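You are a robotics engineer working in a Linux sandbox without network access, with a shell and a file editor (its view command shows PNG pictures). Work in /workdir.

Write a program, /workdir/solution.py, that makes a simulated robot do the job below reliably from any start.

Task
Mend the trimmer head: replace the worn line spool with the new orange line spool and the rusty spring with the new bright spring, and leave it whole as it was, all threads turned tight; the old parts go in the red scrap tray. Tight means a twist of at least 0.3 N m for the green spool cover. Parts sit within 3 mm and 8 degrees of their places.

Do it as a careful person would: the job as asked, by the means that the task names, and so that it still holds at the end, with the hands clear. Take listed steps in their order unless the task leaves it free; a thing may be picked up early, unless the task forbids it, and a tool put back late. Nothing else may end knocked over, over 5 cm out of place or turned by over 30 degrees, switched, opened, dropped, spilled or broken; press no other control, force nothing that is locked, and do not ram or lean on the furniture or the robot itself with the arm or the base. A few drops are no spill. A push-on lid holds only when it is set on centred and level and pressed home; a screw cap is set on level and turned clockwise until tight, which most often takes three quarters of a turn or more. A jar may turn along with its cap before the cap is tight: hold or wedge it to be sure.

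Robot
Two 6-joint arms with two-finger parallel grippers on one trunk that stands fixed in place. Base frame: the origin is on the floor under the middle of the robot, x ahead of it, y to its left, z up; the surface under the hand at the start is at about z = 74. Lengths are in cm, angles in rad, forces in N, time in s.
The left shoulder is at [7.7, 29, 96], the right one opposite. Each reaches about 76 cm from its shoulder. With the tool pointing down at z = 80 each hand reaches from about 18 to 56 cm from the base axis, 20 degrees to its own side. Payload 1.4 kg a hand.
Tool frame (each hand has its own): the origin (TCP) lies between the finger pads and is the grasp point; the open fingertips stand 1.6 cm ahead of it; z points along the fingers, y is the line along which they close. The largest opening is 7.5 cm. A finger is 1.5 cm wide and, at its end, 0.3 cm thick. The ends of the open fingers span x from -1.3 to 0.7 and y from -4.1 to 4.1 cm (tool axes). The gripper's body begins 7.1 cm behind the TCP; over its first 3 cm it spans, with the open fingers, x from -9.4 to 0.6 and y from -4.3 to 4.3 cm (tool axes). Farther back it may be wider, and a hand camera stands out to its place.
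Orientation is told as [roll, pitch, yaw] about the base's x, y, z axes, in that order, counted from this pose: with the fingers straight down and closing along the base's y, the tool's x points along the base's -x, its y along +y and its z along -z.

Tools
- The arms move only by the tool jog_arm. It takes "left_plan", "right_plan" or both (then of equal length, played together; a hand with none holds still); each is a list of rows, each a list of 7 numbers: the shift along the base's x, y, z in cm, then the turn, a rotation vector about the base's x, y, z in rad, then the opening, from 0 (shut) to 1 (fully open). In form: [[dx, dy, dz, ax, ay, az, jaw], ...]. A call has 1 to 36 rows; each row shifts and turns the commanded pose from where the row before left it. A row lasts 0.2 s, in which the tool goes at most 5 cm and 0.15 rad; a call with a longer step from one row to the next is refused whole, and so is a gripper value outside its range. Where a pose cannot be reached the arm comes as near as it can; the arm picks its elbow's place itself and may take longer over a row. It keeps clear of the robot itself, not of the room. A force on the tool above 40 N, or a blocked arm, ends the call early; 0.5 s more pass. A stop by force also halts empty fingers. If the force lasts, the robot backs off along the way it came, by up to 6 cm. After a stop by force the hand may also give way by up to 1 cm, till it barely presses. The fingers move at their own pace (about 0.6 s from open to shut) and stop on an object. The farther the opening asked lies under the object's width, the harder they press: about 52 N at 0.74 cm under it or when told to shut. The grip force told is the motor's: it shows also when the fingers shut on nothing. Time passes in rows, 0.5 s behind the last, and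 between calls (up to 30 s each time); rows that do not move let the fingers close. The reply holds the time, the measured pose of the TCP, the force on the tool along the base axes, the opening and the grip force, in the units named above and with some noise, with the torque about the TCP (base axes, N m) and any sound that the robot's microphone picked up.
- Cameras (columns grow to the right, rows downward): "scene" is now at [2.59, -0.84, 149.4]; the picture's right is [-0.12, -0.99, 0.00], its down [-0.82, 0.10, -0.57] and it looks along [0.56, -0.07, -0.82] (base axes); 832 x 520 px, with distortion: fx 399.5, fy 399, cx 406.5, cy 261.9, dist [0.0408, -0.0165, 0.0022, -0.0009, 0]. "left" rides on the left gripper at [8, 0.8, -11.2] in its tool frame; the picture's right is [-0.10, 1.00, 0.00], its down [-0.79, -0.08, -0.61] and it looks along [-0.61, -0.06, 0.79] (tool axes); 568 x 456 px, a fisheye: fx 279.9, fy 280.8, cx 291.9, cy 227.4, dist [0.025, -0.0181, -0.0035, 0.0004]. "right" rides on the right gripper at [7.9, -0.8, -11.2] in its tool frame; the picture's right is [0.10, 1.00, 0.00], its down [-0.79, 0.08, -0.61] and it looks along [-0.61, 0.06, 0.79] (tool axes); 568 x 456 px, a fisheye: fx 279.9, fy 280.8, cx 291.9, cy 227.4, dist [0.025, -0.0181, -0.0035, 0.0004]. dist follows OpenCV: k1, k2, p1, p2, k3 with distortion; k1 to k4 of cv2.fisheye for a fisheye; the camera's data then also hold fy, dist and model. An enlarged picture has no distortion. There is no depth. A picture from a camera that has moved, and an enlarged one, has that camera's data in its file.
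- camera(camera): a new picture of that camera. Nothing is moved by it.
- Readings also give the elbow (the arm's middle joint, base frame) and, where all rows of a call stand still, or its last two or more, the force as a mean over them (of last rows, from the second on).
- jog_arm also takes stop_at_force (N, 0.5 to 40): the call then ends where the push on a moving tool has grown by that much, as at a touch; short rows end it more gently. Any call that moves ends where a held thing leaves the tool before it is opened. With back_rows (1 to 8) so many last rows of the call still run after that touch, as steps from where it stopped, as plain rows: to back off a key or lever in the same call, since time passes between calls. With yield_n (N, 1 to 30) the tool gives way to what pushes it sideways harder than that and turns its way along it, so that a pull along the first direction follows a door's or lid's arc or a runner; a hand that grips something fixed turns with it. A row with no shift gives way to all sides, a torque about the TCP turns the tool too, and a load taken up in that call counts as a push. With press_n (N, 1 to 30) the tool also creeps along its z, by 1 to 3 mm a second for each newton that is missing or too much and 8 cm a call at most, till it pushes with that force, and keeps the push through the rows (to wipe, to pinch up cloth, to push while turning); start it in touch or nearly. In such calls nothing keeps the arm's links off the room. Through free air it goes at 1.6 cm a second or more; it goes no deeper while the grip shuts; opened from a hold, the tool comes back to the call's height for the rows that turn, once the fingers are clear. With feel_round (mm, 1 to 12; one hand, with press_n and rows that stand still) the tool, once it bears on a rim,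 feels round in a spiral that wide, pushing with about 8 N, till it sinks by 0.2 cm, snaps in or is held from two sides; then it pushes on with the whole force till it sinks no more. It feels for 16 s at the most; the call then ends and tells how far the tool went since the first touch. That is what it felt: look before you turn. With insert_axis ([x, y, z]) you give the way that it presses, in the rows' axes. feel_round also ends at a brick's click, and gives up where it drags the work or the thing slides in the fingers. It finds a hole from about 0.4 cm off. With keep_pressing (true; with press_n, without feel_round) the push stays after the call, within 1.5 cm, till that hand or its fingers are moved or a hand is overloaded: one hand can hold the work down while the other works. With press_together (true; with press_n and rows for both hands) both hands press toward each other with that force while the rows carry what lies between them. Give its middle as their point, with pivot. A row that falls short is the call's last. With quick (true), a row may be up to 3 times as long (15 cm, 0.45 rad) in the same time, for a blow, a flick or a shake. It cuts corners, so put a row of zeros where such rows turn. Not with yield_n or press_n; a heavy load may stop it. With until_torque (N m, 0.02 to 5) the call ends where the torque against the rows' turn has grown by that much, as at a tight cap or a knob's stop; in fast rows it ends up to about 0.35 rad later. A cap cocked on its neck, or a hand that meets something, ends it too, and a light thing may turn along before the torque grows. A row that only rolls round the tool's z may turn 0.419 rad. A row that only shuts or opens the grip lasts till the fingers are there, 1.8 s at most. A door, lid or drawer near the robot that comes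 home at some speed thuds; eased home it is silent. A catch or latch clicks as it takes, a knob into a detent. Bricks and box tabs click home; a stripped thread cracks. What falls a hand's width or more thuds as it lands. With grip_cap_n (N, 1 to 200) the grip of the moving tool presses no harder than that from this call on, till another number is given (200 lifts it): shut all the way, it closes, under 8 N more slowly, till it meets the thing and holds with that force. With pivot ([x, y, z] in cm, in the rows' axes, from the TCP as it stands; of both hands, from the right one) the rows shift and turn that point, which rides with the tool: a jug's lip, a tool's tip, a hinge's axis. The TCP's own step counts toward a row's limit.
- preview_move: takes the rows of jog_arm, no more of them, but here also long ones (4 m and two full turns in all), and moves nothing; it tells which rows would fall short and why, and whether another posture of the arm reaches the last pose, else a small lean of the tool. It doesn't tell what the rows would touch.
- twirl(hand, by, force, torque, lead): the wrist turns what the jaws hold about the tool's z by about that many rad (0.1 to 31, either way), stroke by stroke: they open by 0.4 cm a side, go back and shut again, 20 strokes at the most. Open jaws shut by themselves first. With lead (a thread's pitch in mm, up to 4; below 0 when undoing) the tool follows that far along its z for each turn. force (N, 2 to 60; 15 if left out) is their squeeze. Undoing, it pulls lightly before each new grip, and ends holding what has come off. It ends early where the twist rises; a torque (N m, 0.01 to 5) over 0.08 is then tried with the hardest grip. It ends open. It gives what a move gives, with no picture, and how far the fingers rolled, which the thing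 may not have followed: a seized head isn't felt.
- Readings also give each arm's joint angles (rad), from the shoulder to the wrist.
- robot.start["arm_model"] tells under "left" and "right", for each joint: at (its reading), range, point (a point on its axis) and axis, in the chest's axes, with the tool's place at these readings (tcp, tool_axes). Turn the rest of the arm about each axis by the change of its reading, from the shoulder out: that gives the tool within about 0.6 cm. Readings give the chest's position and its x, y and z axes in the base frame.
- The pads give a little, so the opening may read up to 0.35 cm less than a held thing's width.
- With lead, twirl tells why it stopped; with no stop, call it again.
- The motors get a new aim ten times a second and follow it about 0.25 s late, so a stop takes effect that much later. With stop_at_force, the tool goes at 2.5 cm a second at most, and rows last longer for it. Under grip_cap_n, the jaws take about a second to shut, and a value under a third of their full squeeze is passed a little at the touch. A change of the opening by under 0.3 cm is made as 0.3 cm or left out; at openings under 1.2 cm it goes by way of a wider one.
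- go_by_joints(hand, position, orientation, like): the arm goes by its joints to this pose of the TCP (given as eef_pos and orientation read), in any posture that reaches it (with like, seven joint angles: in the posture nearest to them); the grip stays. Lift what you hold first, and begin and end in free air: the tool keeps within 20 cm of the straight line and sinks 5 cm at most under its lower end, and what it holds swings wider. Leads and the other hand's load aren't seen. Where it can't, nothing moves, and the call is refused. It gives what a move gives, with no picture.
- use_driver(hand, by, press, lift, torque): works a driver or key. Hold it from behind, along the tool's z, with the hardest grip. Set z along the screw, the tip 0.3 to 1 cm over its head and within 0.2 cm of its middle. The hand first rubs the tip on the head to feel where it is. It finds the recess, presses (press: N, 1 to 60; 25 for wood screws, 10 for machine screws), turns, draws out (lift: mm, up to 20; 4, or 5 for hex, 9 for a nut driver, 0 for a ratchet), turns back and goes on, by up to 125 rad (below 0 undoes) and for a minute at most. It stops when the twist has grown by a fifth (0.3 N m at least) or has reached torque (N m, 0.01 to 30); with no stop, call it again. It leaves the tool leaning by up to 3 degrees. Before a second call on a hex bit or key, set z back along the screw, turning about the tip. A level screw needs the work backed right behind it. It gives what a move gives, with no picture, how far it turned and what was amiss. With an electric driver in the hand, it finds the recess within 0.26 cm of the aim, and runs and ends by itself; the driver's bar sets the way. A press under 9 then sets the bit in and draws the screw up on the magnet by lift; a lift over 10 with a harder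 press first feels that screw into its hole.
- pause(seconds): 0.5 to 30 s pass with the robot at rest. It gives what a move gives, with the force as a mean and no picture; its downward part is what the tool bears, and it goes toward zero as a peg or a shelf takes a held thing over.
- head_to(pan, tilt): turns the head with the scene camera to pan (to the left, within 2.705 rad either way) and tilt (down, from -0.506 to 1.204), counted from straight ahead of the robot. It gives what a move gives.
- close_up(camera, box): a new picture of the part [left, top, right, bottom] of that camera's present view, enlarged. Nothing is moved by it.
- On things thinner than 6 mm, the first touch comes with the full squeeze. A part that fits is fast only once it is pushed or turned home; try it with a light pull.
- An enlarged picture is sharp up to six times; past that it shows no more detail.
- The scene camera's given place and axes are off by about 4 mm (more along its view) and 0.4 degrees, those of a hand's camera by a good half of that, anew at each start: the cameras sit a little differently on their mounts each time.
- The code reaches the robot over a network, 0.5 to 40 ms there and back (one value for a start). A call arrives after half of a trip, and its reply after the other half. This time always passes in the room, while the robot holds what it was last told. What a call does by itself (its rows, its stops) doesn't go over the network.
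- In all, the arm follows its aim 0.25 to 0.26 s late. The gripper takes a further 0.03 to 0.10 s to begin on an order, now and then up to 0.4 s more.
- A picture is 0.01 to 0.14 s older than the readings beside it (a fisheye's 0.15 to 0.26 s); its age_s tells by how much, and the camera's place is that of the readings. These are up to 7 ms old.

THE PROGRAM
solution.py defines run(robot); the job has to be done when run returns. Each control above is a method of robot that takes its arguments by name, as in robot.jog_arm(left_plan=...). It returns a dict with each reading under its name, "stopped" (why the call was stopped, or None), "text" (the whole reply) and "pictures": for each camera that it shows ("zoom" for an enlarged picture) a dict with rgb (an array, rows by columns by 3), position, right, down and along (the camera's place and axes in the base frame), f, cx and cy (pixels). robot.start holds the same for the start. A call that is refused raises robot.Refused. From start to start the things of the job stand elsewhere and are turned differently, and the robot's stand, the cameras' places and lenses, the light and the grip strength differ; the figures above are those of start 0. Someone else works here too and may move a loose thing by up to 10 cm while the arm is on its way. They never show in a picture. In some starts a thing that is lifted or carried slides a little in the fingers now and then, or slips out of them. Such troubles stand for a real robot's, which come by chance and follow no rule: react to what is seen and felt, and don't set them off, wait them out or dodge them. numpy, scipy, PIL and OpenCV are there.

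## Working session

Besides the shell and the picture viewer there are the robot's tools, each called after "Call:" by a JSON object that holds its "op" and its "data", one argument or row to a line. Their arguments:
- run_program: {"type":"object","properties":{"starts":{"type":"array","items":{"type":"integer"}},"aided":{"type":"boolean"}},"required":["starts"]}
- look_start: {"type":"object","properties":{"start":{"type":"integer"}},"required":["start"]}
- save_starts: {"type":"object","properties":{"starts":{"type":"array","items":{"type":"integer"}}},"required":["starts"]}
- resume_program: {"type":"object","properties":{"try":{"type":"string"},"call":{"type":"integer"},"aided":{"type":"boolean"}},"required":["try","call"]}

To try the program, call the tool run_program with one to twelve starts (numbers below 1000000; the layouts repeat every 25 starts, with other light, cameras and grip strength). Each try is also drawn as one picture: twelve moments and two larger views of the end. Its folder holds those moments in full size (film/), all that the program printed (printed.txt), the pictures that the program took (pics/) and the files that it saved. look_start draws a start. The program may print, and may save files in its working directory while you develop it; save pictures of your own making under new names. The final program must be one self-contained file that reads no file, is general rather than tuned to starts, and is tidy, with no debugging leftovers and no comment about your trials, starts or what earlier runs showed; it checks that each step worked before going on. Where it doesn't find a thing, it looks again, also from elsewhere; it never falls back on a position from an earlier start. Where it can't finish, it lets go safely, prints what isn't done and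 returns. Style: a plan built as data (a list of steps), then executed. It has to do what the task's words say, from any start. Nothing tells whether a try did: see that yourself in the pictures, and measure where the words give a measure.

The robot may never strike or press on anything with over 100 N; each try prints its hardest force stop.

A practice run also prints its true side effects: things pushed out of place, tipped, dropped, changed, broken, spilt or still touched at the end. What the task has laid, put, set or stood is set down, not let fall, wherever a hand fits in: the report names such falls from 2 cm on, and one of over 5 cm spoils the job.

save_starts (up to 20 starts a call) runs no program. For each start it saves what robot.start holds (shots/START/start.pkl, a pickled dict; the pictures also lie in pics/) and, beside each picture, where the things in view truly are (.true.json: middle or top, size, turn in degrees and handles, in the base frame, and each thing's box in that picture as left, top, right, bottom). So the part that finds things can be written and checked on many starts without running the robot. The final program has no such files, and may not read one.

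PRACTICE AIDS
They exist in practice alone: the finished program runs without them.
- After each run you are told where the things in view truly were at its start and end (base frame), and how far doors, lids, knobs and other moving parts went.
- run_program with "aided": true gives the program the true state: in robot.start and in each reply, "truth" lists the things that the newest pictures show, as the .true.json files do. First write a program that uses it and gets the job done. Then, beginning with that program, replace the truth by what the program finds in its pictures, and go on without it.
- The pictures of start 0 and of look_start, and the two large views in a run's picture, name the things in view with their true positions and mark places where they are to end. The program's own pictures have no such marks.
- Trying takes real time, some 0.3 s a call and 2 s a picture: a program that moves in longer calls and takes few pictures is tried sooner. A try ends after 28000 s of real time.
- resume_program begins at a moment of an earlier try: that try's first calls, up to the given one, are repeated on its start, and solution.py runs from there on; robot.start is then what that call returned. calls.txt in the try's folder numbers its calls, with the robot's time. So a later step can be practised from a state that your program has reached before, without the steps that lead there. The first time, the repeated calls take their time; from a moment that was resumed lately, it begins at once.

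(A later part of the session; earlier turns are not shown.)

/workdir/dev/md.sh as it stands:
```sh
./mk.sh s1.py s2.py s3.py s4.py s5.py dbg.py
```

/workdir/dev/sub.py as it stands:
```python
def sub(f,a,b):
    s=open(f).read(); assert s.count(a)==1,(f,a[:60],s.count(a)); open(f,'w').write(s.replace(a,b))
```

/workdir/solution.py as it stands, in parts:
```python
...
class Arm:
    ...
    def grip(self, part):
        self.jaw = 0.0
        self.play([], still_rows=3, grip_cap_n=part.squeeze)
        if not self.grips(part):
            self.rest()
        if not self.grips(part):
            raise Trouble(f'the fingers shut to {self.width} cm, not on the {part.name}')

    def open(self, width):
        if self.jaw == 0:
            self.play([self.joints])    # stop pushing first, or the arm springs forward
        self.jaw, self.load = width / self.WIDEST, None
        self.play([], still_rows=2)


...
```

```bash
cd /workdir/dev && cat s5.py
```

```text
# ---------------------------------------------------------------- handling

HOVER = 4.5             # height over a grasp from which the hand looks
ATTEMPTS = 6
TIGHT = 0.45            # N m beyond the twist of free running, which leaves room for the reading's error
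COLLAR = COVER.grip(23)
BENEATH = {NEW_SPOOL: NEW_SPRING, COVER: NEW_SPOOL}


@dataclass(frozen=True)
class Route:
    """One carry. The part's poses at its two ends are spun to suit the arm."""

    arm: Arm
    grip: Grip
    first: Pose
    last: Pose


class Job:
    def __init__(self, robot):
        self.bench = Bench(robot)
        self.known = self.bench.known
        self.arms = [Arm(robot, 'left'), Arm(robot, 'right')]

    # ------------------------------------------------------------ getting about

    def travel(self, arm, goal, lowest=0):
        """Up, across and down, no higher than it takes to clear what stands between."""
        points, part = hand_points(max(arm.width, 0)), arm.load and arm.load.part
        if part:
            points = np.vstack([points, arm.load.tool.local(part.shape.skin)])
        floor, ceiling = self.bench.table + lowest, self.bench.table + 18
        for level in np.arange(np.clip(min(arm.pose.p[2], goal.p[2]), floor, ceiling), ceiling + 0.1, 0.5):
            start, end = (pose.raised(max(0, level - pose.p[2])) for pose in (arm.pose, goal))
            swept = np.vstack([pose.place(points) for pose in arm.swing(start, end, np.linspace(0, 1, 40))])
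            if not self.bench.blocked(swept, 1.5, but=part):
                break
        for pose, pace, path in ((start, 0.8, Pose.line_to), (end, 3.0, arm.swing), (goal, 1.2, Pose.line_to)):
            shift, turn = arm.pose.way_to(pose)
            if np.linalg.norm(shift) > 0.4 or np.linalg.norm(turn) > 0.05:
                arm.go(pose, pace, path)

    def park(self):
        for arm in self.arms:
            if np.linalg.norm(arm.pose.p - arm.parking.p) > 2:
                self.travel(arm, arm.parking, lowest=11)

    def nearest_first(self, point):
        return sorted(self.arms, key=lambda arm: apart(point, arm.base))

    # ------------------------------------------------------------ looking

    def views(self):
        """Pictures of the table: straight ahead, with the head turned, then from each hand held over it."""
        for pan in (0.0, 0.3, -0.3):
            yield self.bench.camera, self.bench.overview(pan)
        for arm in self.arms:
            for yaw in np.sign(arm.base[1]) * np.array([20, -15, -50]) * DEG:
                point = arm.base + 40 * radial(yaw) + (self.bench.table + 20) * UP
                self.travel(arm, Pose(point, tool_axes(yaw, 0)))
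                yield arm.camera, arm.camera.picture()
            self.park()

    def find(self, *things):
        """Looks, with the arms out of the way, where these things are now."""
        for thing in things:
            self.park()
            if not self.bench.confirm(thing):
                if not any(self.bench.search(camera, view, thing) for camera, view in self.views()):
                    raise Trouble(f'the {thing.name} is not to be seen')
        self.park()

    def seen_frame(self, arm, view, landmark):
        """What carries poses near the landmark from where they are known to where the hand sees them."""
        seen = landmark.fit(view, self.known[landmark], slack=1.2)
        if not seen:
            raise Trouble(f'the {arm.name} hand does not see the {landmark.name} where it was')
        return seen @ self.known[landmark].inverse()

    def take_bearings(self, arm):
        """Corrects the arm's readings by how its camera sees the board; gives that view."""
        view = arm.camera.close_up(self.known[BOARD].p + 2 * UP, 10)
        correction = self.seen_frame(arm, view, BOARD).inverse()
        arm.correct(correction @ arm.pose)
        view.pose = correction @ view.pose
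        return view

    def sight(self, arm, part, guess, slack, tilt=0.1):
        """The guess, moved to where the hand's camera shows the part."""
        view = arm.camera.close_up(part.middle(guess), part.shape.radius + 2.5 + slack)
        for shift in (np.zeros(3), *1.5 * slack * circle(6)):
            seen = part.fit(view, Pose(guess.p + shift, guess.R), slack, tilt)
            if seen:
                return guess.aligned(seen)
        raise Trouble(f'the {arm.name} hand does not see the {part.name} where it was')

    def feel_load(self, arm):
        if not arm.has(arm.load):
            raise Trouble(f'the {arm.load.part.name} has slipped from the grip')

    def check_load(self, arm):
        """Sees how the load sits between the fingers, which let it slide and tip in one plane."""
        self.feel_load(arm)
        meant = arm.load.tool.inverse()
        seen = self.sight(arm, arm.load.part, arm.pose @ meant, slack=0.5)
        seen = arm.pose.inverse() @ seen
        tipped = rotation(meant.way_to(seen)[1] * [0, 1, 0])
        arm.load = replace(arm.load, tool=Pose(seen.p, tipped @ meant.R).inverse())

    # ------------------------------------------------------------ choosing how to hold

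    def stance(self, arm, grip, pose, tip=0, tight=False):
        """The pose, spun (and tipped by so many degrees) so that the arm can hold the part there; or None."""
        bearing = arm.chain.bearing(pose.p)
        easy = tool_axes(bearing, 20 * DEG)
        pose = Pose().spun(np.arctan2(pose.R[1, 2], pose.R[0, 2]) if pose.tilt > DEG else bearing).aligned(pose)
        tipped = grip.part.resting(np.zeros(3), rotation([0, tip * DEG, 0]))
        options = sorted((pose.spun(k * 15 * DEG) @ tipped for k in range(24)),
                         key=lambda option: -np.sum((option @ grip.tool).R * easy))
        for spare, margin in ((0, 0.1), (0, -0.15), (0, -0.4)) if tight else ((2, 0.3), (0, 0.3)):
            points = hand_points(grip.opening + spare)
            for option in options[:15]:
                tool = option @ grip.tool
                if not self.bench.blocked(tool.place(points), margin - 0.05 * np.minimum(points[:, 2], 0), grip.part):
                    if arm.can_reach(tool.raised(HOVER), tool):
                        return option
        return None

    def route(self, grips, pose, goals, tips=(0,), tight=False):
        """A way to take the part from the pose to one of the goals in one of the grips, or None."""
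        begun = []
        for grip, arm, side in product(grips, self.nearest_first(self.known[BOARD].p), grips[0].part.alike(pose)):
            grip = grip.narrowed() if tight else grip
            first = self.stance(arm, grip, side, tight=tight)
            if first:
                begun.append((arm, grip, first))
                for goal in goals:
                    last = self.stance(arm, grip, goal, tips[0])
                    if last:
                        return Route(arm, grip, first, last)
        for tip, (arm, grip, first), goal in product(tips[1:], begun, goals):
            last = self.stance(arm, grip, goal, tip)
            if last:
                return Route(arm, grip, first, last)
        return None

    def choices(self, part, place):
        """Where a carry toward the place may end, with its grips, goals and tips; the most direct first."""
        def laid(spots):
            return [part.resting(spot.p, rotation(np.pi / 2 * radial(heading * DEG)))
                    for spot in spots[:3] for heading in (-90, -45, -135, 0, 180)]

        tilt, goals = self.known[part].tilt, self.bench.spots(part, place)[:6]
        usual = [part.grip(lean) for lean in range(20, 46, 3)]
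        other = part.grips_when_fallen() if tilt > DEG else [part.grip(lean) for lean in (*range(20, 63, 3), 10, 0, -10)]
        yield place, usual, goals, [0]
        if place == 'tray' and tilt > 45 * DEG:
            yield place, other, laid(goals), [0]
        stops = list(islice((spot for spot in self.bench.spots(part, 'mat') if self.route(usual, spot, goals)), 5))
        yield 'mat', other, stops, [0, 10, -10, 20, -20] if tilt > DEG else [0]
        if tilt > DEG:
            yield 'mat', other, laid(stops), [0]

    def next_leg(self, part, place):
        for tight in (False, True):
            for stop, grips, goals, tips in self.choices(part, place):
                route = self.route(grips, self.known[part], goals, tips, tight)
                if route:
                    return stop, route
        raise Trouble(f'no hand can take the {part.name} from where it is to the {place}')

    # ------------------------------------------------------------ taking up and setting down

    def pick(self, arm, grip, pose):
        seated = self.bench.place_of(grip.part) == 'head'
        arm.open(grip.opening)
        self.travel(arm, (pose @ grip.tool).raised(HOVER))
        for slack, height in ((1.0, 2.2), (0.4, 0)):
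            if apart(pose.p, self.known[BOARD].p) < 6:
                self.take_bearings(arm)
            if not seated:
                pose = self.sight(arm, grip.part, pose, slack)
            if apart(arm.pose.p, (pose @ grip.tool).p) > 0.4 + 0.2 * height:
                arm.go((pose @ grip.tool).raised(height + 2), pace=0.7)
            arm.go((pose @ grip.tool).raised(height), pace=0.6)
        arm.settle(pose @ grip.tool, 0.1)
        arm.shut(grip)
        arm.load = grip
        arm.go(arm.pose.raised(3), pace=0.35)

    def release(self, arm, spot):
        self.feel_load(arm)
        self.known[arm.load.part] = spot
        arm.open(arm.load.opening)
        arm.go(arm.pose.raised(HOVER), pace=0.8)

    def insert(self, arm, seat):
        """Lines the load up over the head and lowers it into its seat."""
        part = arm.load.part
        over = seat.raised(part.entry - part.seat + 0.5)
        self.travel(arm, (over @ arm.load.tool).raised(1.8))
        for attempt in range(ATTEMPTS):
            for _ in range(4):
                self.take_bearings(arm)
                self.check_load(arm)
                shift, turn = arm.pose.way_to(over @ arm.load.tool)
                near = np.linalg.norm(shift * [1, 1, 0.5]) < 0.25 and np.linalg.norm(turn) < 0.04
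                if not near:
                    arm.go(over @ arm.load.tool, pace=0.4)
                arm.settle(over @ arm.load.tool, 0.07)
                if near:
                    break
            arm.slide((seat @ arm.load.tool).raised(-0.4 - 0.3 * attempt), pace=0.3)
            if arm.pose.p[2] - (seat @ arm.load.tool).p[2] < 0.3:
                return self.release(arm, seat)
            arm.slide((over @ arm.load.tool).raised(1), pace=0.5)
        raise Trouble(f'the {part.name} does not go into its seat')

    def set_down(self, arm, spot, place):
        """Looks at the spot once more, and lowers the load until it is borne."""
        self.travel(arm, (spot @ arm.load.tool).raised(HOVER))
        self.check_load(arm)
        view, tool = arm.camera.picture(), spot @ arm.load.tool
        if place == 'tray':
            tool = self.seen_frame(arm, view, TRAY) @ tool
        elif not self.is_bare(view, arm, spot):
            self.bench.bare &= apart(self.bench.cells, spot.p) > 3
            raise Trouble(f'something is in the way of the {arm.load.part.name}')
        arm.go(tool.raised(1.2), pace=1.0)
        arm.settle(tool.raised(1.2), 0.2)
        self.lower(arm, tool, 3)
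        self.release(arm, spot)

    @staticmethod
    def is_bare(view, arm, spot):
        shape = arm.load.part.shape
        points = np.vstack([spot.p + r * circle(int(8 * r)) for r in np.arange(0.5, shape.radius + 1.5, 0.7)])
        rays = arm.pose.local(points[:, None] + (view.pose.p - points)[:, None] * np.linspace(0, 1, 40)[:, None])
        fingers = Block(2, arm.width + 2, 1.6, floor=-8)
        hidden = (shape.holds(arm.load.tool.place(rays), 0.5) | fingers.holds(rays, 0.7)).any(axis=1)
        colours = view.sample(points[None], cv2.GaussianBlur(view.rgb, (0, 0), 2))[0]
        return np.sum((is_mat(colours) < 0.3) & colours.any(axis=1) & ~hidden) < 6

    @staticmethod
    def lower(arm, tool, deepest):
        """Lowers the tool to this pose and on, until what it holds stops it."""
        for depth in np.arange(0.6, deepest, 0.7):
            arm.slide(tool.raised(-depth), pace=0.3)
            if arm.pose.p[2] > tool.p[2] - depth + 0.45:
                return
        raise Trouble(f'the {arm.load.part.name} meets nothing to stand on')

    def set_aside(self, arm):
        part = arm.load.part
        for spot in self.bench.spots(part, 'mat'):
            last = self.stance(arm, arm.load, spot)
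            if last:
                return self.set_down(arm, last, 'mat')
        self.put_straight_down(arm)

    def beneath_hand(self, arm):
        point = arm.pose.p * [1, 1, 0]
        return Pose(point).raised(self.bench.support(arm.load.part, point))

    def put_straight_down(self, arm):
        self.lower(arm, arm.pose, arm.pose.p[2] - self.bench.table + 1)
        self.release(arm, self.beneath_hand(arm))

    def let_go(self, put_down=set_aside):
        """Sets down what the hands still carry, opens them and takes them away."""
        for arm in self.arms:
            arm.rest()
            arm.relax()
            if arm.load and arm.has(arm.load):
                put_down(self, arm)
            elif arm.jaw == 0:
                if arm.load:
                    self.known[arm.load.part] = self.beneath_hand(arm)
                arm.open(max(arm.width, 0) + 2)
        self.park()

    # ------------------------------------------------------------ turning the cover

    def collar_pose(self, arm, height, yaw):
        head = self.known[BOARD].p
        return Pose(head).raised(height).spun(arm.chain.bearing(head) + yaw) @ COLLAR.tool

    def reach_over_cover(self):
        """Brings the nearer hand over the head; gives its arm, and how far it can turn to either side."""
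        arm = self.nearest_first(self.known[BOARD].p)[0]
        arm.open(COLLAR.opening)
        self.travel(arm, self.collar_pose(arm, COVER.seat + HOVER, 0))
        self.take_bearings(arm)
        arm.go(self.collar_pose(arm, COVER.seat + 2.5, 0), pace=1.0)
        for span in np.arange(72, 10, -6) * DEG:
            ends = [self.collar_pose(arm, COVER.seat, yaw) for yaw in (-span, span)]
            if all(arm.can_reach(end.raised(HOVER), end) and
                   not self.bench.blocked(end.place(hand_points(COLLAR.opening)), 0.5, COVER) for end in ends):
                return arm, span
        raise Trouble('the head is out of reach')

    def take_collar(self, arm, height, yaw):
        """Goes round above the cover with open fingers and grips it; gives the height at which it is seen."""
        arm.go(self.collar_pose(arm, height + 2, yaw))
        height = self.cover_height(arm, height)
        if apart(arm.pose.p, self.collar_pose(arm, height, yaw).p) > 0.6:
            arm.go(self.collar_pose(arm, height + 2, yaw), pace=0.7)
        arm.go(self.collar_pose(arm, height, yaw), pace=0.7)
        arm.settle(self.collar_pose(arm, height, yaw), 0.12)
        arm.shut(COLLAR)
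        return height

    @staticmethod
    def leave_collar(arm):
        arm.open(COLLAR.opening)
        arm.go(arm.pose.raised(2), pace=0.8)

    def cover_height(self, arm, height):
        head = Pose(self.known[BOARD].p)
        cover = COVER.fit(self.take_bearings(arm), head.raised(height), slack=0.5, tilt=0.05)
        if not cover or apart(cover.p, head.p) > 0.7 or cover.tilt > 8 * DEG:
            raise Trouble('the cover does not sit square on the head')
        return cover.p[2] - head.p[2]

    def turn_cover(self, arm, yaw, rise):
        """Turns the held cover to this yaw with a light pull or push; gives the twist that is felt."""
        pinch = Pose(PINCH * UP)
        start = arm.pose @ pinch
        end = Pose(start.p, self.collar_pose(arm, 0, yaw).R)
        turn = start.way_to(end)[1][2]
        shares = np.linspace(0, 1, int(abs(turn) / (4 * DEG)) + 2)[1:]
        arm.follow([pose.raised(rise) @ pinch.inverse() for pose in start.line_to(end, shares)])
        if not arm.has(COLLAR):
            raise Trouble('the fingers have slipped off the cover')
        return -np.sign(turn) * arm.torque[2]

    def unscrew(self):
        """Turns the cover, stroke by stroke, until it lifts off, and sets it aside."""
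        self.park()
        self.bench.overview()
        arm, span = self.reach_over_cover()
        height = COVER_HOME
        for stroke in range(int(4 * np.pi / span)):
            height = self.take_collar(arm, height, -span)
            gripped_at = arm.pose.p[2]
            for yaw in np.linspace(-span, span, 7)[1:]:
                twist = self.turn_cover(arm, yaw, rise=0.4)
                if arm.pose.p[2] > gripped_at + 0.6 or (stroke and twist > 0.6):
                    break
            turned = arm.pose
            arm.slide(turned.raised(1.5), pace=0.3)
            if arm.pose.p[2] > gripped_at + 0.9:
                arm.load = COLLAR
                arm.go(turned.raised(gripped_at + HOVER - turned.p[2]), pace=0.4)
                return self.set_aside(arm)
            self.leave_collar(arm)
        raise Trouble('the cover does not come off')

    # ------------------------------------------------------------ the steps

    def survey(self):
        view = self.bench.overview()
        self.bench.map_worktop()
        self.find(BOARD)
        self.bench.map_clutter(view)
        self.find(TRAY, COVER, NEW_SPOOL, NEW_SPRING)
        for part in (OLD_SPOOL, OLD_SPRING):
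            self.known[part] = self.bench.seat_of(part)

    def take_off_cover(self):
        self.find(COVER)
        if self.bench.place_of(COVER) == 'head':
            self.unscrew()
        self.bring(COVER, 'mat')

    def bring(self, part, place):
        """Carries the part, by way of the mat where need be, until it is seen in the place."""
        for _ in range(ATTEMPTS):
            self.find(*[TRAY] * (place == 'tray'), part)
            if self.bench.place_of(part) == place:
                return
            if place == 'head' and part in BENEATH and self.bench.place_of(part) == 'mat':
                self.bring(BENEATH[part], place)
            self.find(*[other for other in PARTS if other is not part and self.bench.place_of(other) == 'mat'])
            self.bench.overview()
            stop, route = self.next_leg(part, place)
            self.pick(route.arm, route.grip, route.first)
            if stop == 'head':
                self.insert(route.arm, route.last)
            else:
                self.set_down(route.arm, route.last, stop)
        raise Trouble(f'the {part.name} is not yet in its place')

    def screw_cover_on(self):
        self.bring(COVER, 'head')
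        arm, span = self.reach_over_cover()
        height, felt = COVER.seat, [0.2]
        for _ in range(int(4 * np.pi / span)):
            height = self.take_collar(arm, height, span)
            yaw, gain = span, 0
            while yaw > -span + DEG and gain < TIGHT:
                yaw = max(-span, yaw - (12 if gain < 0.1 else 4) * DEG)
                felt.append(self.turn_cover(arm, yaw, rise=-0.3))
                gain = felt[-1] - np.clip(np.median(felt), 0.1, 0.3)
            self.leave_collar(arm)
            if gain >= TIGHT:
                if self.cover_height(arm, height) < COVER_HOME + 0.25:
                    return
                self.unscrew()
                raise Trouble('the cover bound before it was home')
        raise Trouble('the cover does not get tight')

    def check_all(self):
        for part, place in ((OLD_SPOOL, 'tray'), (OLD_SPRING, 'tray')):
            self.bring(part, place)
        self.find(COVER)
        if self.bench.place_of(COVER) != 'head':
            raise Trouble('the cover is not on the head')


# ---------------------------------------------------------------- the plan

PLAN = [
    ('find the head, the tray and the new parts', Job.survey),
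    ('unscrew the cover and set it aside', Job.take_off_cover),
    ('put the worn spool in the scrap tray', Job.bring, OLD_SPOOL, 'tray'),
    ('put the rusty spring in the scrap tray', Job.bring, OLD_SPRING, 'tray'),
    ('set the bright spring on its post', Job.bring, NEW_SPRING, 'head'),
    ('set the orange spool over the spring', Job.bring, NEW_SPOOL, 'head'),
    ('set the cover on and screw it tight', Job.screw_cover_on),
    ('take the hands away and look the work over', Job.check_all),
]


def carry_out(job, title, step, *arguments):
    """Each step begins by looking how things stand, so after trouble it is simply taken again."""
    for _ in range(ATTEMPTS):
        try:
            job.let_go()
            step(job, *arguments)
            return True
        except (Trouble, job.bench.robot.Refused) as trouble:
            print(f'Trouble in "{title}": {trouble}')
    return False


def run(robot):
    job = Job(robot)
    for number, entry in enumerate(PLAN):
        if not carry_out(job, *entry):
            for put_down in (Job.set_aside, Job.put_straight_down):
                with suppress(Trouble, robot.Refused):
                    job.let_go(put_down)
            print('Not done: ' + '; '.join(title for title, *_ in PLAN[number:]))
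            return
        print('Done: ' + entry[0])
```

```bash
cd /workdir/dev && cat dbg.py; cat t9.py; cat off.py; cat ../lg.sh; cat mv.py
```

```text
# ======== development layer
import pickle, time, traceback
np.set_printoptions(precision=2, suppress=True, linewidth=220)
NAMES = {'spool cover': 'green spool cover', 'worn spool': 'worn line spool', 'orange spool': 'orange line spool', 'rusty spring': 'rusty spring', 'bright spring': 'bright spring', 'scrap tray': 'red scrap tray'}
class Spy:
    def __init__(s, robot):
        s._r = robot; s.start = robot.start; s.Refused = robot.Refused; s.n = 0; s.t = 0; s.truth = {}; s.pics = 0; s.log = []; s.t0 = time.time()
    def __getattr__(s, name):
        def call(**kw):
            r = getattr(s._r, name)(**kw)
            if name == 'preview_move': return r
            s.n += 1; s.t = r.get('t', s.t); s.last = r
            if r.get('pictures'): s.pics += 1; s.picn = s.n
            if 'truth' in r: s.truth = {t['name']: t for t in r['truth']}
            ex = {k: v for k, v in r.items() if not k.startswith(('left', 'right', 'chest', 'head', 't', 'pictures', 'stop')) and 'times' not in k}
            ex = [l for l in r['text'].split('\n') if not l.startswith(('left_', 'right_', 'chest', 'head', 't:', 'left joints', 'right joints')) and 'times;' not in l and '.png' not in l]
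            if ex and not r.get('pictures'): say('  EXTRA', ex)
            if r.get('stopped'): say('  STOP', r['stopped'][:70].replace(';', ','), r.get('left_width'), r.get('right_width'), {k[:8]: (v.get('centre'), v.get('tilt')) for k, v in s.truth.items() if k in NAMES.values()})
            return r
        return call
LOG = open('log.txt', 'w')
import builtins
def say(*a): builtins.print('[%d %.0fs]' % (SPY.n, SPY.t), *a, file=LOG, flush=True)
def print(*a):
    say(*a)
    if not a[0].startswith('Done'): builtins.print('[%d]' % SPY.n, *a)
def tru(th):
    t = SPY.truth.get(NAMES.get(th.name)); return (t['centre'], t['yaw'], t['tilt']) if t else ''
def wrap(cls, name, after=None, before=None):
    f = getattr(cls, name)
    def g(*a, **k):
        if before: before(*a, **k)
        r = f(*a, **k)
        if after: after(r, *a, **k)
        return r
    setattr(cls, name, g)
def fitted(r, shape, view, colour, guess, slack, tilt):
    th = [t for t in (*PARTS, BOARD, TRAY) if t.shape is shape and t.colour is colour][0]
    if tilt > 0.2 and r[1] < shape.LEAST_MATCH: return
    SPY.log.append(dict(n=SPY.picn, k=SPY.pics, thing=th.name, view=(view.pose.p, view.pose.R), guess=(guess.p, guess.R), slack=slack, tilt=tilt, fit=(r[0].p, r[0].R), match=r[1], truth=tru(th)))
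    say('   fit#%d' % SPY.pics, 'S' if view.pose.p[2] > 130 else 'H', th.name[:12], 'm%.2f' % r[1], th.middle(r[0]), 'd', r[0].p - guess.p, 'ax', np.degrees(r[0].R[:2, 2]).round(1), tru(th))
wrap(Solid, 'fit', fitted); wrap(Coil, 'fit', fitted)
def held(arm): return (arm.load.part.middle(arm.pose @ arm.load.tool.inverse()), tru(arm.load.part), 'w', arm.width) if arm.load else ()
def lean(R): return round(np.degrees(np.arctan2(R[0, 2], -R[2, 2])), 1) if abs(R[2, 1]) < 0.7 else 'ends'
wrap(Job, 'next_leg', lambda r, job, part, place: say('LEG', part.name, r[0], r[1].arm.name, 'lean', lean(r[1].grip.tool.R), 'open', r[1].grip.opening, r[1].first.p, round(r[1].first.tilt / DEG), r[1].last.p, round(r[1].last.tilt / DEG), 'z', (r[1].first @ r[1].grip.tool).R[:, 2], (r[1].last @ r[1].grip.tool).R[:, 2]))
wrap(Job, 'check_load', lambda r, job, arm: say('  hold', arm.load.tool.p, 'lean', lean(arm.load.tool.R), arm.width))
wrap(Arm, 'shut', lambda r, arm, grip: say('  grip', arm.pose.p, arm.width, tru(grip.part)))
wrap(Job, 'release', None, lambda job, arm, spot: say('  release', *held(arm)))
wrap(Job, 'reach_over_cover', lambda r, job: say('  span', r[1] / DEG))
wrap(Bench, 'record', lambda r, b, view, thing, pose: say('  SEEN', thing.name, thing.middle(b.known[thing]), round(b.known[thing].tilt / DEG), tru(thing)))
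wrap(Arm, 'slide', lambda r, arm, pose, pace, *a: pace <= 0.3 and say('  slid, short by', arm.pose.p - pose.p, *held(arm)), lambda arm, pose, pace, *a: pace <= 0.3 and arm.load and say('  slide from', *held(arm)))
TW = []
wrap(Job, 'turn_cover', lambda r, job, arm, yaw, rise: TW.append('%.2f' % r))
def flush(arm, *a):
    if TW: say('  twists', ' '.join(TW), arm.pose.p, tru(COVER)); TW.clear()
wrap(Arm, 'open', None, flush); wrap(Job, 'travel', None, lambda job, arm, goal: flush(arm))
MOVES = []
import sys
def played(r, arm, aims, still_rows=1, **k):
    f = sys._getframe(2); names = []
    while f and len(names) < 4:
        if f.f_code.co_name not in ('g', '<lambda>'): names.append(f.f_code.co_name)
        f = f.f_back
    MOVES.append(dict(n=SPY.n, t=SPY.t, arm=arm.name, by=names, aims=np.array(aims), aim=arm.aim.copy(), q=arm.joints.copy(), lag=arm.lag.copy(), p=arm.pose.p, read=arm.read.p, w=arm.width, T=arm.torque, F=SPY.last[arm.name + '_contact_force'], truth={k: (v.get('centre'), v.get('yaw'), v.get('tilt')) for k, v in SPY.truth.items() if k in NAMES.values()}))
wrap(Arm, 'play', played); wrap(Arm, 'rest', lambda r, arm: played(r, arm, []))
N0 = [0]
def off(arm, pose): s, t = pose.way_to(arm.pose); return '%s %.1f' % (s, np.linalg.norm(t) / DEG)
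def before_settle(arm, pose, within): N0[:] = SPY.n, off(arm, pose)
wrap(Arm, 'settle', lambda r, arm, pose, within: say('  settle', N0[1], '->', off(arm, pose), 'in', SPY.n - N0[0]), before_settle)
_run = run
def run(robot):
    global SPY
    SPY = Spy(robot)
    try: _run(SPY)
    except Exception: traceback.print_exc(file=__import__('sys').stdout)
    finally:
        pickle.dump(SPY.log, open('fits.pkl', 'wb')); pickle.dump(MOVES, open('moves.pkl', 'wb')); print('real %.0fs, cpu %.0fs, pics %d' % (time.time() - SPY.t0, time.process_time(), SPY.pics))
exec(open('off.py').read())
class Fake:
    def __init__(s,d): s.d=d; s.start=pickle.load(open('/workdir/shots/%s/start.pkl'%d.split('start')[1],'rb')); s.n=0
    def head_to(s,**k): pass
    def preview_move(s,**k): s.n+=1; return {'text':''}
    def pause(s,**k): return s.start
    def camera(s,camera): return {'pictures':{'scene':load(s.d+'/full.pkl')[1]['pic']}}
def setup(d):
    job=Job(Fake(d)); b=job.bench; v=b.overview(); b.map_worktop()
    T={t['name']:np.array(t.get('centre',[0,0,0])) for t in load(d+'/full.pkl')[1]['truth']}
    B=T['green spool cover']*[1,1,0]+[0,0,74]
    truth={BOARD:B+[0,0,.9],TRAY:B+[3.5,-38,1.5],COVER:T['green spool cover'],NEW_SPOOL:T['orange line spool'],NEW_SPRING:T['bright spring']}
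    for th,c in truth.items():
        b.known[th]=Pose(c-th.shape.height/2*UP)
        if th is BOARD: b.map_clutter(v)
    for p in (OLD_SPOOL,OLD_SPRING): b.known[p]=b.seat_of(p)
    return job
def lean(R): return '%d'%round(np.degrees(np.arctan2(R[0, 2], -R[2, 2]))) if abs(R[2, 1]) < 0.7 else 'E'
def plan(job,part,place):
    o=[];b=job.bench
    for k in range(4):
        try: stop,r=job.next_leg(part,place)
        except Trouble as e: o.append('FAIL'); b.known[part]=b.spots(part,place)[0]; break
        o.append(r.arm.name[0]+lean(r.grip.tool.R)+('T' if r.grip.opening<r.grip.width+1.1 else '')+('@%d,%d'%tuple(r.last.p[:2]) if stop!='head' else '')+('/%d'%round(r.last.tilt/DEG) if r.last.tilt>.01 else ''))
        b.known[part]=r.last if r.last.tilt>1 else Pose([*r.last.p[:2],b.support(part,r.last.p)])
        if stop==place and (r.last.tilt<1 or place=='tray'): break
    return '>'.join(o)
if __name__=='__main__' and sys.argv[0]=='t9.py':
  for d in sorted(glob.glob('/workdir/runs/01[89]_*')):
    job=setup(d); t=time.time()
    print(d[-7:],*[plan(job,*x) for x in((COVER,'mat'),(OLD_SPOOL,'tray'),(OLD_SPRING,'tray'),(NEW_SPRING,'head'),(NEW_SPOOL,'head'),(COVER,'head'))],'%.0fs'%(time.time()-t),job.bench.robot.n,flush=True)
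for k in '12345': exec(compile(open(f'/workdir/dev/s{k}.py').read(),f's{k}.py','exec'))
import pickle,glob,time,sys
from PIL import Image
np.set_printoptions(precision=2,suppress=True,linewidth=200)
def load(f):
    d=pickle.load(open(f,'rb')); return View(d['pic'],Pose()),d
import json
THINGS={t.name:t for t in (*PARTS,BOARD,TRAY)}
def fits(run): return pickle.load(open('/workdir/runs/%s/fits.pkl'%run,'rb'))
def view_of(run,f):
    n=[x for x in sorted(glob.glob('/workdir/runs/%s/pics/*.json'%run),key=lambda x:int(x.split('/')[-1].split('_')[0])) if '/000_' not in x][f['k']-1]; pic=json.load(open(n)); pic['rgb']=np.array(Image.open(n[:-4]+'png').convert('RGB'))
    v=View(pic,Pose()); v.pose=Pose(*f['view']); return v
def draw(v,thing,poses,name):
    im=np.ascontiguousarray(v.rgb.astype(np.uint8))
    for pose,c in zip(poses,[(255,0,0),(0,255,0),(0,128,255),(255,255,0)]):
        pts=thing.shape.outline(pose.local(v.pose.p))[0]
        for u in v.project(pose.place(pts)): cv2.circle(im,tuple(int(x) for x in u),1,c,-1)
    Image.fromarray(im).save('/workdir/pics/%s.png'%name)
#!/bin/bash
# lg.sh run from to
awk -v a=${2:-0} -v b=${3:-9999} '{n=substr($1,2)+0; if(n>=a&&n<=b)print}' /workdir/runs/$1/log.txt | grep -v -e 'times;' -e 'stops so far' -e STOPPED | sed 's/  */ /g; s/\[ /[/g; s/ \]/]/g; s/; the commanded pose.*//; s/board of the/board/' | cut -c1-170
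import pickle,sys,numpy as np
np.set_printoptions(precision=2,suppress=True,linewidth=220)
M=pickle.load(open('/workdir/runs/%s/moves.pkl'%sys.argv[1],'rb'))
key=sys.argv[4] if len(sys.argv)>4 else None
for m in M:
    if int(sys.argv[2])<=m['n']<=int(sys.argv[3]):
        print(m['n'],'%.1f'%m['t'],m['arm'][0],'/'.join(b[:6] for b in m['by'][:3]),m['p'],'lead',((m['aim']-m['q'])*1e3).round().astype(int),'w',m['w'],[v for k,v in m['truth'].items() if key and key in k] or '')
```

```bash
cd /workdir/dev && python3 - <<'E'
from sub import sub
sub('s5.py',"""                         key=lambda option: -np.sum((option @ grip.tool).R * easy))
""","""                         key=lambda option: -np.sum((option @ grip.tool).R * easy))[:15]
""")
sub('s5.py',"""            for option in options[:15]:
""","""            for option in list(options):
""")
sub('s5.py',"""                        return option
        return None
""","""                        return option
                    options.remove(option)
        return None
""")
E
./md.sh; python3 -c "import ast;ast.parse(open('/workdir/solution.py').read())"
```

```text
(no output)
```

Call:
{"op": "run_program", "data": {
  "starts": [0,14,16,17,18,19,20,21,22,23,24,29],
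  "aided": true
}}

```text
start 0: the program ran to its end; ended at 4 s after 4 calls; force stops 0; side effects: none; picture: runs/027_start0/film.png
truly, at the start (base frame, cm): bright spring middle [48.6, 27.4, 75.4], turned 79.0 degrees; orange line spool middle [62.1, 15.1, 76.9], turned 174.0 degrees; green spool cover middle [51.0, 3.0, 80.2], turned -90.0 degrees; worn line spool middle [51.0, 3.0, 80.1], turned -90.0 degrees; trimmer scrap top [54.5, -35.0, 74.4], turned -90.0 degrees; red scrap tray middle [54.5, -35.0, 75.5], turned -90.0 degrees
truly, at the end (base frame, cm): bright spring middle [48.6, 27.4, 75.4], turned 79.0 degrees; orange line spool middle [62.1, 15.1, 76.9], turned 174.0 degrees; green spool cover middle [51.0, 3.0, 80.2], turned -90.0 degrees; worn line spool middle [51.0, 3.0, 80.1], turned -90.0 degrees; trimmer scrap top [54.5, -35.0, 74.4], turned -90.0 degrees; red scrap tray middle [54.5, -35.0, 75.5], turned -90.0 degrees
Traceback (most recent call last):
  File "solution.py", line 1473, in run
    try: _run(SPY)
         ~~~~^^^^^
  File "solution.py", line 1391, in run
    if not carry_out(job, *entry):
           ~~~~~~~~~^^^^^^^^^^^^^
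  File "solution.py", line 1380, in carry_out
    job.let_go()
    ~~~~~~~~~~^^
  File "solution.py", line 1221, in let_go
    self.park()
    ~~~~~~~~~^^
  File "solution.py", line 986, in park
    self.travel(arm, arm.parking, lowest=11)
    ~~~~~~~~~~~^^^^^^^^^^^^^^^^^^^^^^^^^^^^^
  File "solution.py", line 1431, in g
    if before: before(*a, **k)
               ~~~~~~^^^^^^^^^
TypeError: <lambda>() got an unexpected keyword argument 'lowest'
[4] real 2s, cpu 1s, pics 0

start 14: the program ran to its end; ended at 4 s after 4 calls; force stops 0; side effects: none; picture: runs/027_start14/film.png
truly, at the start (base frame, cm): bright spring middle [36.0, 5.4, 75.4], turned -64.0 degrees; orange line spool middle [55.1, 3.8, 76.9], turned -108.0 degrees; green spool cover middle [51.0, -17.0, 80.2], turned -90.0 degrees; worn line spool middle [51.0, -17.0, 80.1], turned -90.0 degrees; trimmer scrap top [54.5, -55.0, 74.4], turned -90.0 degrees; red scrap tray middle [54.5, -55.0, 75.5], turned -90.0 degrees
truly, at the end (base frame, cm): bright spring middle [36.0, 5.4, 75.4], turned -64.0 degrees; orange line spool middle [55.1, 3.8, 76.9], turned -108.0 degrees; green spool cover middle [51.0, -17.0, 80.2], turned -90.0 degrees; worn line spool middle [51.0, -17.0, 80.1], turned -90.0 degrees; trimmer scrap top [54.5, -55.0, 74.4], turned -90.0 degrees; red scrap tray middle [54.5, -55.0, 75.5], turned -90.0 degrees
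Traceback (most recent call last):
  File "solution.py", line 1473, in run
    try: _run(SPY)
         ~~~~^^^^^
  File "solution.py", line 1391, in run
    if not carry_out(job, *entry):
           ~~~~~~~~~^^^^^^^^^^^^^
  File "solution.py", line 1380, in carry_out
    job.let_go()
    ~~~~~~~~~~^^
  File "solution.py", line 1221, in let_go
    self.park()
    ~~~~~~~~~^^
  File "solution.py", line 986, in park
    self.travel(arm, arm.parking, lowest=11)
    ~~~~~~~~~~~^^^^^^^^^^^^^^^^^^^^^^^^^^^^^
  File "solution.py", line 1431, in g
    if before: before(*a, **k)
               ~~~~~~^^^^^^^^^
TypeError: <lambda>() got an unexpected keyword argument 'lowest'
[4] real 2s, cpu 1s, pics 0

start 16: the program ran to its end; ended at 4 s after 4 calls; force stops 0; side effects: none; picture: runs/027_start16/film.png
truly, at the start (base frame, cm): bright spring middle [43.5, 30.2, 75.4], turned -138.0 degrees; orange line spool middle [54.2, 24.1, 76.9], turned -134.0 degrees; green spool cover middle [51.0, 3.0, 80.2], turned -90.0 degrees; worn line spool middle [51.0, 3.0, 80.1], turned -90.0 degrees; trimmer scrap top [54.5, -35.0, 74.4], turned -90.0 degrees; red scrap tray middle [54.5, -35.0, 75.5], turned -90.0 degrees
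truly, at the end (base frame, cm): bright spring middle [43.5, 30.2, 75.4], turned -138.0 degrees; orange line spool middle [54.2, 24.1, 76.9], turned -134.0 degrees; green spool cover middle [51.0, 3.0, 80.2], turned -90.0 degrees; worn line spool middle [51.0, 3.0, 80.1], turned -90.0 degrees; trimmer scrap top [54.5, -35.0, 74.4], turned -90.0 degrees; red scrap tray middle [54.5, -35.0, 75.5], turned -90.0 degrees
Traceback (most recent call last):
  File "solution.py", line 1473, in run
    try: _run(SPY)
         ~~~~^^^^^
  File "solution.py", line 1391, in run
    if not carry_out(job, *entry):
           ~~~~~~~~~^^^^^^^^^^^^^
  File "solution.py", line 1380, in carry_out
    job.let_go()
    ~~~~~~~~~~^^
  File "solution.py", line 1221, in let_go
    self.park()
    ~~~~~~~~~^^
  File "solution.py", line 986, in park
    self.travel(arm, arm.parking, lowest=11)
    ~~~~~~~~~~~^^^^^^^^^^^^^^^^^^^^^^^^^^^^^
  File "solution.py", line 1431, in g
    if before: before(*a, **k)
               ~~~~~~^^^^^^^^^
TypeError: <lambda>() got an unexpected keyword argument 'lowest'
[4] real 2s, cpu 1s, pics 0

start 17: the program ran to its end; ended at 4 s after 4 calls; force stops 0; side effects: none; picture: runs/027_start17/film.png
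truly, at the start (base frame, cm): bright spring middle [53.4, 25.0, 75.4], turned -172.0 degrees; orange line spool middle [51.0, 32.8, 76.9], turned 85.0 degrees; green spool cover middle [51.0, 13.0, 80.2], turned -90.0 degrees; worn line spool middle [51.0, 13.0, 80.1], turned -90.0 degrees; trimmer scrap top [54.5, -25.0, 74.4], turned -90.0 degrees; red scrap tray middle [54.5, -25.0, 75.5], turned -90.0 degrees
truly, at the end (base frame, cm): bright spring middle [53.4, 25.0, 75.4], turned -172.0 degrees; orange line spool middle [51.0, 32.8, 76.9], turned 85.0 degrees; green spool cover middle [51.0, 13.0, 80.2], turned -90.0 degrees; worn line spool middle [51.0, 13.0, 80.1], turned -90.0 degrees; trimmer scrap top [54.5, -25.0, 74.4], turned -90.0 degrees; red scrap tray middle [54.5, -25.0, 75.5], turned -90.0 degrees
Traceback (most recent call last):
  File "solution.py", line 1473, in run
    try: _run(SPY)
         ~~~~^^^^^
  File "solution.py", line 1391, in run
    if not carry_out(job, *entry):
           ~~~~~~~~~^^^^^^^^^^^^^
  File "solution.py", line 1380, in carry_out
    job.let_go()
    ~~~~~~~~~~^^
  File "solution.py", line 1221, in let_go
    self.park()
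    ~~~~~~~~~^^
  File "solution.py", line 986, in park
    self.travel(arm, arm.parking, lowest=11)
    ~~~~~~~~~~~^^^^^^^^^^^^^^^^^^^^^^^^^^^^^
  File "solution.py", line 1431, in g
    if before: before(*a, **k)
               ~~~~~~^^^^^^^^^
TypeError: <lambda>() got an unexpected keyword argument 'lowest'
[4] real 2s, cpu 1s, pics 0

start 18: the program ran to its end; ended at 4 s after 4 calls; force stops 0; side effects: none; picture: runs/027_start18/film.png
truly, at the start (base frame, cm): bright spring middle [50.1, 35.9, 75.4], turned -150.0 degrees; orange line spool middle [44.4, 25.3, 76.9], turned -135.0 degrees; green spool cover middle [51.0, 13.0, 80.2], turned -90.0 degrees; worn line spool middle [51.0, 13.0, 80.1], turned -90.0 degrees; trimmer scrap top [54.5, -25.0, 74.4], turned -90.0 degrees; red scrap tray middle [54.5, -25.0, 75.5], turned -90.0 degrees
truly, at the end (base frame, cm): bright spring middle [50.1, 35.9, 75.4], turned -150.0 degrees; orange line spool middle [44.4, 25.3, 76.9], turned -135.0 degrees; green spool cover middle [51.0, 13.0, 80.2], turned -90.0 degrees; worn line spool middle [51.0, 13.0, 80.1], turned -90.0 degrees; trimmer scrap top [54.5, -25.0, 74.4], turned -90.0 degrees; red scrap tray middle [54.5, -25.0, 75.5], turned -90.0 degrees
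Traceback (most recent call last):
  File "solution.py", line 1473, in run
    try: _run(SPY)
         ~~~~^^^^^
  File "solution.py", line 1391, in run
    if not carry_out(job, *entry):
           ~~~~~~~~~^^^^^^^^^^^^^
  File "solution.py", line 1380, in carry_out
    job.let_go()
    ~~~~~~~~~~^^
  File "solution.py", line 1221, in let_go
    self.park()
    ~~~~~~~~~^^
  File "solution.py", line 986, in park
    self.travel(arm, arm.parking, lowest=11)
    ~~~~~~~~~~~^^^^^^^^^^^^^^^^^^^^^^^^^^^^^
  File "solution.py", line 1431, in g
    if before: before(*a, **k)
               ~~~~~~^^^^^^^^^
TypeError: <lambda>() got an unexpected keyword argument 'lowest'
[4] real 2s, cpu 1s, pics 0

start 19: the program ran to its end; ended at 4 s after 4 calls; force stops 0; side effects: none; picture: runs/027_start19/film.png
truly, at the start (base frame, cm): bright spring middle [43.9, 24.4, 75.4], turned 166.0 degrees; orange line spool middle [56.3, 20.9, 76.9], turned 18.0 degrees; green spool cover middle [51.0, -7.0, 80.2], turned -90.0 degrees; worn line spool middle [51.0, -7.0, 80.1], turned -90.0 degrees; trimmer scrap top [54.5, -45.0, 74.4], turned -90.0 degrees; red scrap tray middle [54.5, -45.0, 75.5], turned -90.0 degrees
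truly, at the end (base frame, cm): bright spring middle [43.9, 24.4, 75.4], turned 166.0 degrees; orange line spool middle [56.3, 20.9, 76.9], turned 18.0 degrees; green spool cover middle [51.0, -7.0, 80.2], turned -90.0 degrees; worn line spool middle [51.0, -7.0, 80.1], turned -90.0 degrees; trimmer scrap top [54.5, -45.0, 74.4], turned -90.0 degrees; red scrap tray middle [54.5, -45.0, 75.5], turned -90.0 degrees
Traceback (most recent call last):
  File "solution.py", line 1473, in run
    try: _run(SPY)
         ~~~~^^^^^
  File "solution.py", line 1391, in run
    if not carry_out(job, *entry):
           ~~~~~~~~~^^^^^^^^^^^^^
  File "solution.py", line 1380, in carry_out
    job.let_go()
    ~~~~~~~~~~^^
  File "solution.py", line 1221, in let_go
    self.park()
    ~~~~~~~~~^^
  File "solution.py", line 986, in park
    self.travel(arm, arm.parking, lowest=11)
    ~~~~~~~~~~~^^^^^^^^^^^^^^^^^^^^^^^^^^^^^
  File "solution.py", line 1431, in g
    if before: before(*a, **k)
               ~~~~~~^^^^^^^^^
TypeError: <lambda>() got an unexpected keyword argument 'lowest'
[4] real 2s, cpu 1s, pics 0

start 20: the program ran to its end; ended at 4 s after 4 calls; force stops 0; side effects: none; picture: runs/027_start20/film.png
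truly, at the start (base frame, cm): bright spring middle [37.2, 5.5, 75.4], turned -166.0 degrees; orange line spool middle [51.5, 3.7, 76.9], turned 150.0 degrees; green spool cover middle [51.0, -12.0, 80.2], turned -90.0 degrees; worn line spool middle [51.0, -12.0, 80.1], turned -90.0 degrees; trimmer scrap top [54.5, -50.0, 74.4], turned -90.0 degrees; red scrap tray middle [54.5, -50.0, 75.5], turned -90.0 degrees
truly, at the end (base frame, cm): bright spring middle [37.2, 5.5, 75.4], turned -166.0 degrees; orange line spool middle [51.5, 3.7, 76.9], turned 150.0 degrees; green spool cover middle [51.0, -12.0, 80.2], turned -90.0 degrees; worn line spool middle [51.0, -12.0, 80.1], turned -90.0 degrees; trimmer scrap top [54.5, -50.0, 74.4], turned -90.0 degrees; red scrap tray middle [54.5, -50.0, 75.5], turned -90.0 degrees
Traceback (most recent call last):
  File "solution.py", line 1473, in run
    try: _run(SPY)
         ~~~~^^^^^
  File "solution.py", line 1391, in run
    if not carry_out(job, *entry):
           ~~~~~~~~~^^^^^^^^^^^^^
  File "solution.py", line 1380, in carry_out
    job.let_go()
    ~~~~~~~~~~^^
  File "solution.py", line 1221, in let_go
    self.park()
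    ~~~~~~~~~^^
  File "solution.py", line 986, in park
    self.travel(arm, arm.parking, lowest=11)
    ~~~~~~~~~~~^^^^^^^^^^^^^^^^^^^^^^^^^^^^^
  File "solution.py", line 1431, in g
    if before: before(*a, **k)
               ~~~~~~^^^^^^^^^
TypeError: <lambda>() got an unexpected keyword argument 'lowest'
[4] real 2s, cpu 1s, pics 0

start 21: the program ran to its end; ended at 4 s after 4 calls; force stops 0; side effects: none; picture: runs/027_start21/film.png
truly, at the start (base frame, cm): bright spring middle [50.4, 14.4, 75.4], turned 32.0 degrees; orange line spool middle [58.9, 30.5, 76.9], turned -64.0 degrees; green spool cover middle [51.0, 3.0, 80.2], turned -90.0 degrees; worn line spool middle [51.0, 3.0, 80.1], turned -90.0 degrees; trimmer scrap top [54.5, -35.0, 74.4], turned -90.0 degrees
truly, at the end (base frame, cm): bright spring middle [50.4, 14.4, 75.4], turned 32.0 degrees; orange line spool middle [58.9, 30.5, 76.9], turned -64.0 degrees; green spool cover middle [51.0, 3.0, 80.2], turned -90.0 degrees; worn line spool middle [51.0, 3.0, 80.1], turned -90.0 degrees; trimmer scrap top [54.5, -35.0, 74.4], turned -90.0 degrees
Traceback (most recent call last):
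  File "solution.py", line 1473, in run
    try: _run(SPY)
         ~~~~^^^^^
  File "solution.py", line 1391, in run
    if not carry_out(job, *entry):
           ~~~~~~~~~^^^^^^^^^^^^^
  File "solution.py", line 1380, in carry_out
    job.let_go()
    ~~~~~~~~~~^^
  File "solution.py", line 1221, in let_go
    self.park()
    ~~~~~~~~~^^
  File "solution.py", line 986, in park
    self.travel(arm, arm.parking, lowest=11)
    ~~~~~~~~~~~^^^^^^^^^^^^^^^^^^^^^^^^^^^^^
  File "solution.py", line 1431, in g
    if before: before(*a, **k)
               ~~~~~~^^^^^^^^^
TypeError: <lambda>() got an unexpected keyword argument 'lowest'
[4] real 2s, cpu 1s, pics 0

start 22: the program ran to its end; ended at 4 s after 4 calls; force stops 0; side effects: none; picture: runs/027_start22/film.png
truly, at the start (base frame, cm): bright spring middle [39.6, 15.9, 75.4], turned 36.0 degrees; orange line spool middle [66.9, 26.8, 76.9], turned 40.0 degrees; green spool cover middle [51.0, 13.0, 80.2], turned -90.0 degrees; worn line spool middle [51.0, 13.0, 80.1], turned -90.0 degrees; trimmer scrap top [54.5, -25.0, 74.4], turned -90.0 degrees; red scrap tray middle [54.5, -25.0, 75.5], turned -90.0 degrees
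truly, at the end (base frame, cm): bright spring middle [39.6, 15.9, 75.4], turned 36.0 degrees; orange line spool middle [66.9, 26.8, 76.9], turned 40.0 degrees; green spool cover middle [51.0, 13.0, 80.2], turned -90.0 degrees; worn line spool middle [51.0, 13.0, 80.1], turned -90.0 degrees; trimmer scrap top [54.5, -25.0, 74.4], turned -90.0 degrees; red scrap tray middle [54.5, -25.0, 75.5], turned -90.0 degrees
Traceback (most recent call last):
  File "solution.py", line 1473, in run
    try: _run(SPY)
         ~~~~^^^^^
  File "solution.py", line 1391, in run
    if not carry_out(job, *entry):
           ~~~~~~~~~^^^^^^^^^^^^^
  File "solution.py", line 1380, in carry_out
    job.let_go()
    ~~~~~~~~~~^^
  File "solution.py", line 1221, in let_go
    self.park()
    ~~~~~~~~~^^
  File "solution.py", line 986, in park
    self.travel(arm, arm.parking, lowest=11)
    ~~~~~~~~~~~^^^^^^^^^^^^^^^^^^^^^^^^^^^^^
  File "solution.py", line 1431, in g
    if before: before(*a, **k)
               ~~~~~~^^^^^^^^^
TypeError: <lambda>() got an unexpected keyword argument 'lowest'
[4] real 2s, cpu 1s, pics 0

start 23: the program ran to its end; ended at 4 s after 4 calls; force stops 0; side effects: none; picture: runs/027_start23/film.png
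truly, at the start (base frame, cm): bright spring middle [53.2, 39.0, 75.4], turned -111.0 degrees; orange line spool middle [57.1, 23.3, 76.9], turned 153.0 degrees; green spool cover middle [51.0, -7.0, 80.2], turned -90.0 degrees; worn line spool middle [51.0, -7.0, 80.1], turned -90.0 degrees; trimmer scrap top [54.5, -45.0, 74.4], turned -90.0 degrees
truly, at the end (base frame, cm): bright spring middle [53.2, 39.0, 75.4], turned -111.0 degrees; orange line spool middle [57.1, 23.3, 76.9], turned 153.0 degrees; green spool cover middle [51.0, -7.0, 80.2], turned -90.0 degrees; worn line spool middle [51.0, -7.0, 80.1], turned -90.0 degrees; trimmer scrap top [54.5, -45.0, 74.4], turned -90.0 degrees
Traceback (most recent call last):
  File "solution.py", line 1473, in run
    try: _run(SPY)
         ~~~~^^^^^
  File "solution.py", line 1391, in run
    if not carry_out(job, *entry):
           ~~~~~~~~~^^^^^^^^^^^^^
  File "solution.py", line 1380, in carry_out
    job.let_go()
    ~~~~~~~~~~^^
  File "solution.py", line 1221, in let_go
    self.park()
    ~~~~~~~~~^^
  File "solution.py", line 986, in park
    self.travel(arm, arm.parking, lowest=11)
    ~~~~~~~~~~~^^^^^^^^^^^^^^^^^^^^^^^^^^^^^
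  File "solution.py", line 1431, in g
    if before: before(*a, **k)
               ~~~~~~^^^^^^^^^
TypeError: <lambda>() got an unexpected keyword argument 'lowest'
[4] real 2s, cpu 1s, pics 0

start 24: the program ran to its end; ended at 4 s after 4 calls; force stops 0; side effects: none; picture: runs/027_start24/film.png
truly, at the start (base frame, cm): bright spring middle [43.4, 11.3, 75.4], turned 124.0 degrees; orange line spool middle [53.2, 20.9, 76.9], turned -60.0 degrees; green spool cover middle [51.0, -7.0, 80.2], turned -90.0 degrees; worn line spool middle [51.0, -7.0, 80.1], turned -90.0 degrees; trimmer scrap top [54.5, -45.0, 74.4], turned -90.0 degrees
truly, at the end (base frame, cm): bright spring middle [43.4, 11.3, 75.4], turned 124.0 degrees; orange line spool middle [53.2, 20.9, 76.9], turned -60.0 degrees; green spool cover middle [51.0, -7.0, 80.2], turned -90.0 degrees; worn line spool middle [51.0, -7.0, 80.1], turned -90.0 degrees; trimmer scrap top [54.5, -45.0, 74.4], turned -90.0 degrees
Traceback (most recent call last):
  File "solution.py", line 1473, in run
    try: _run(SPY)
         ~~~~^^^^^
  File "solution.py", line 1391, in run
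    if not carry_out(job, *entry):
           ~~~~~~~~~^^^^^^^^^^^^^
  File "solution.py", line 1380, in carry_out
    job.let_go()
    ~~~~~~~~~~^^
  File "solution.py", line 1221, in let_go
    self.park()
    ~~~~~~~~~^^
  File "solution.py", line 986, in park
    self.travel(arm, arm.parking, lowest=11)
    ~~~~~~~~~~~^^^^^^^^^^^^^^^^^^^^^^^^^^^^^
  File "solution.py", line 1431, in g
    if before: before(*a, **k)
               ~~~~~~^^^^^^^^^
TypeError: <lambda>() got an unexpected keyword argument 'lowest'
[4] real 2s, cpu 1s, pics 0

start 29: the program ran to its end; ended at 4 s after 4 calls; force stops 0; side effects: none; picture: runs/027_start29/film.png
truly, at the start (base frame, cm): bright spring middle [50.2, 47.2, 75.4], turned 24.0 degrees; orange line spool middle [40.1, 18.5, 76.9], turned -143.0 degrees; green spool cover middle [51.0, 13.0, 80.2], turned -90.0 degrees; worn line spool middle [51.0, 13.0, 80.1], turned -90.0 degrees; trimmer scrap top [54.5, -25.0, 74.4], turned -90.0 degrees; red scrap tray middle [54.5, -25.0, 75.5], turned -90.0 degrees
truly, at the end (base frame, cm): bright spring middle [50.2, 47.2, 75.4], turned 24.0 degrees; orange line spool middle [40.1, 18.5, 76.9], turned -143.0 degrees; green spool cover middle [51.0, 13.0, 80.2], turned -90.0 degrees; worn line spool middle [51.0, 13.0, 80.1], turned -90.0 degrees; trimmer scrap top [54.5, -25.0, 74.4], turned -90.0 degrees; red scrap tray middle [54.5, -25.0, 75.5], turned -90.0 degrees
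Traceback (most recent call last):
  File "solution.py", line 1473, in run
    try: _run(SPY)
         ~~~~^^^^^
  File "solution.py", line 1391, in run
    if not carry_out(job, *entry):
           ~~~~~~~~~^^^^^^^^^^^^^
  File "solution.py", line 1380, in carry_out
    job.let_go()
    ~~~~~~~~~~^^
  File "solution.py", line 1221, in let_go
    self.park()
    ~~~~~~~~~^^
  File "solution.py", line 986, in park
    self.travel(arm, arm.parking, lowest=11)
    ~~~~~~~~~~~^^^^^^^^^^^^^^^^^^^^^^^^^^^^^
  File "solution.py", line 1431, in g
    if before: before(*a, **k)
               ~~~~~~^^^^^^^^^
TypeError: <lambda>() got an unexpected keyword argument 'lowest'
[4] real 2s, cpu 1s, pics 0
```

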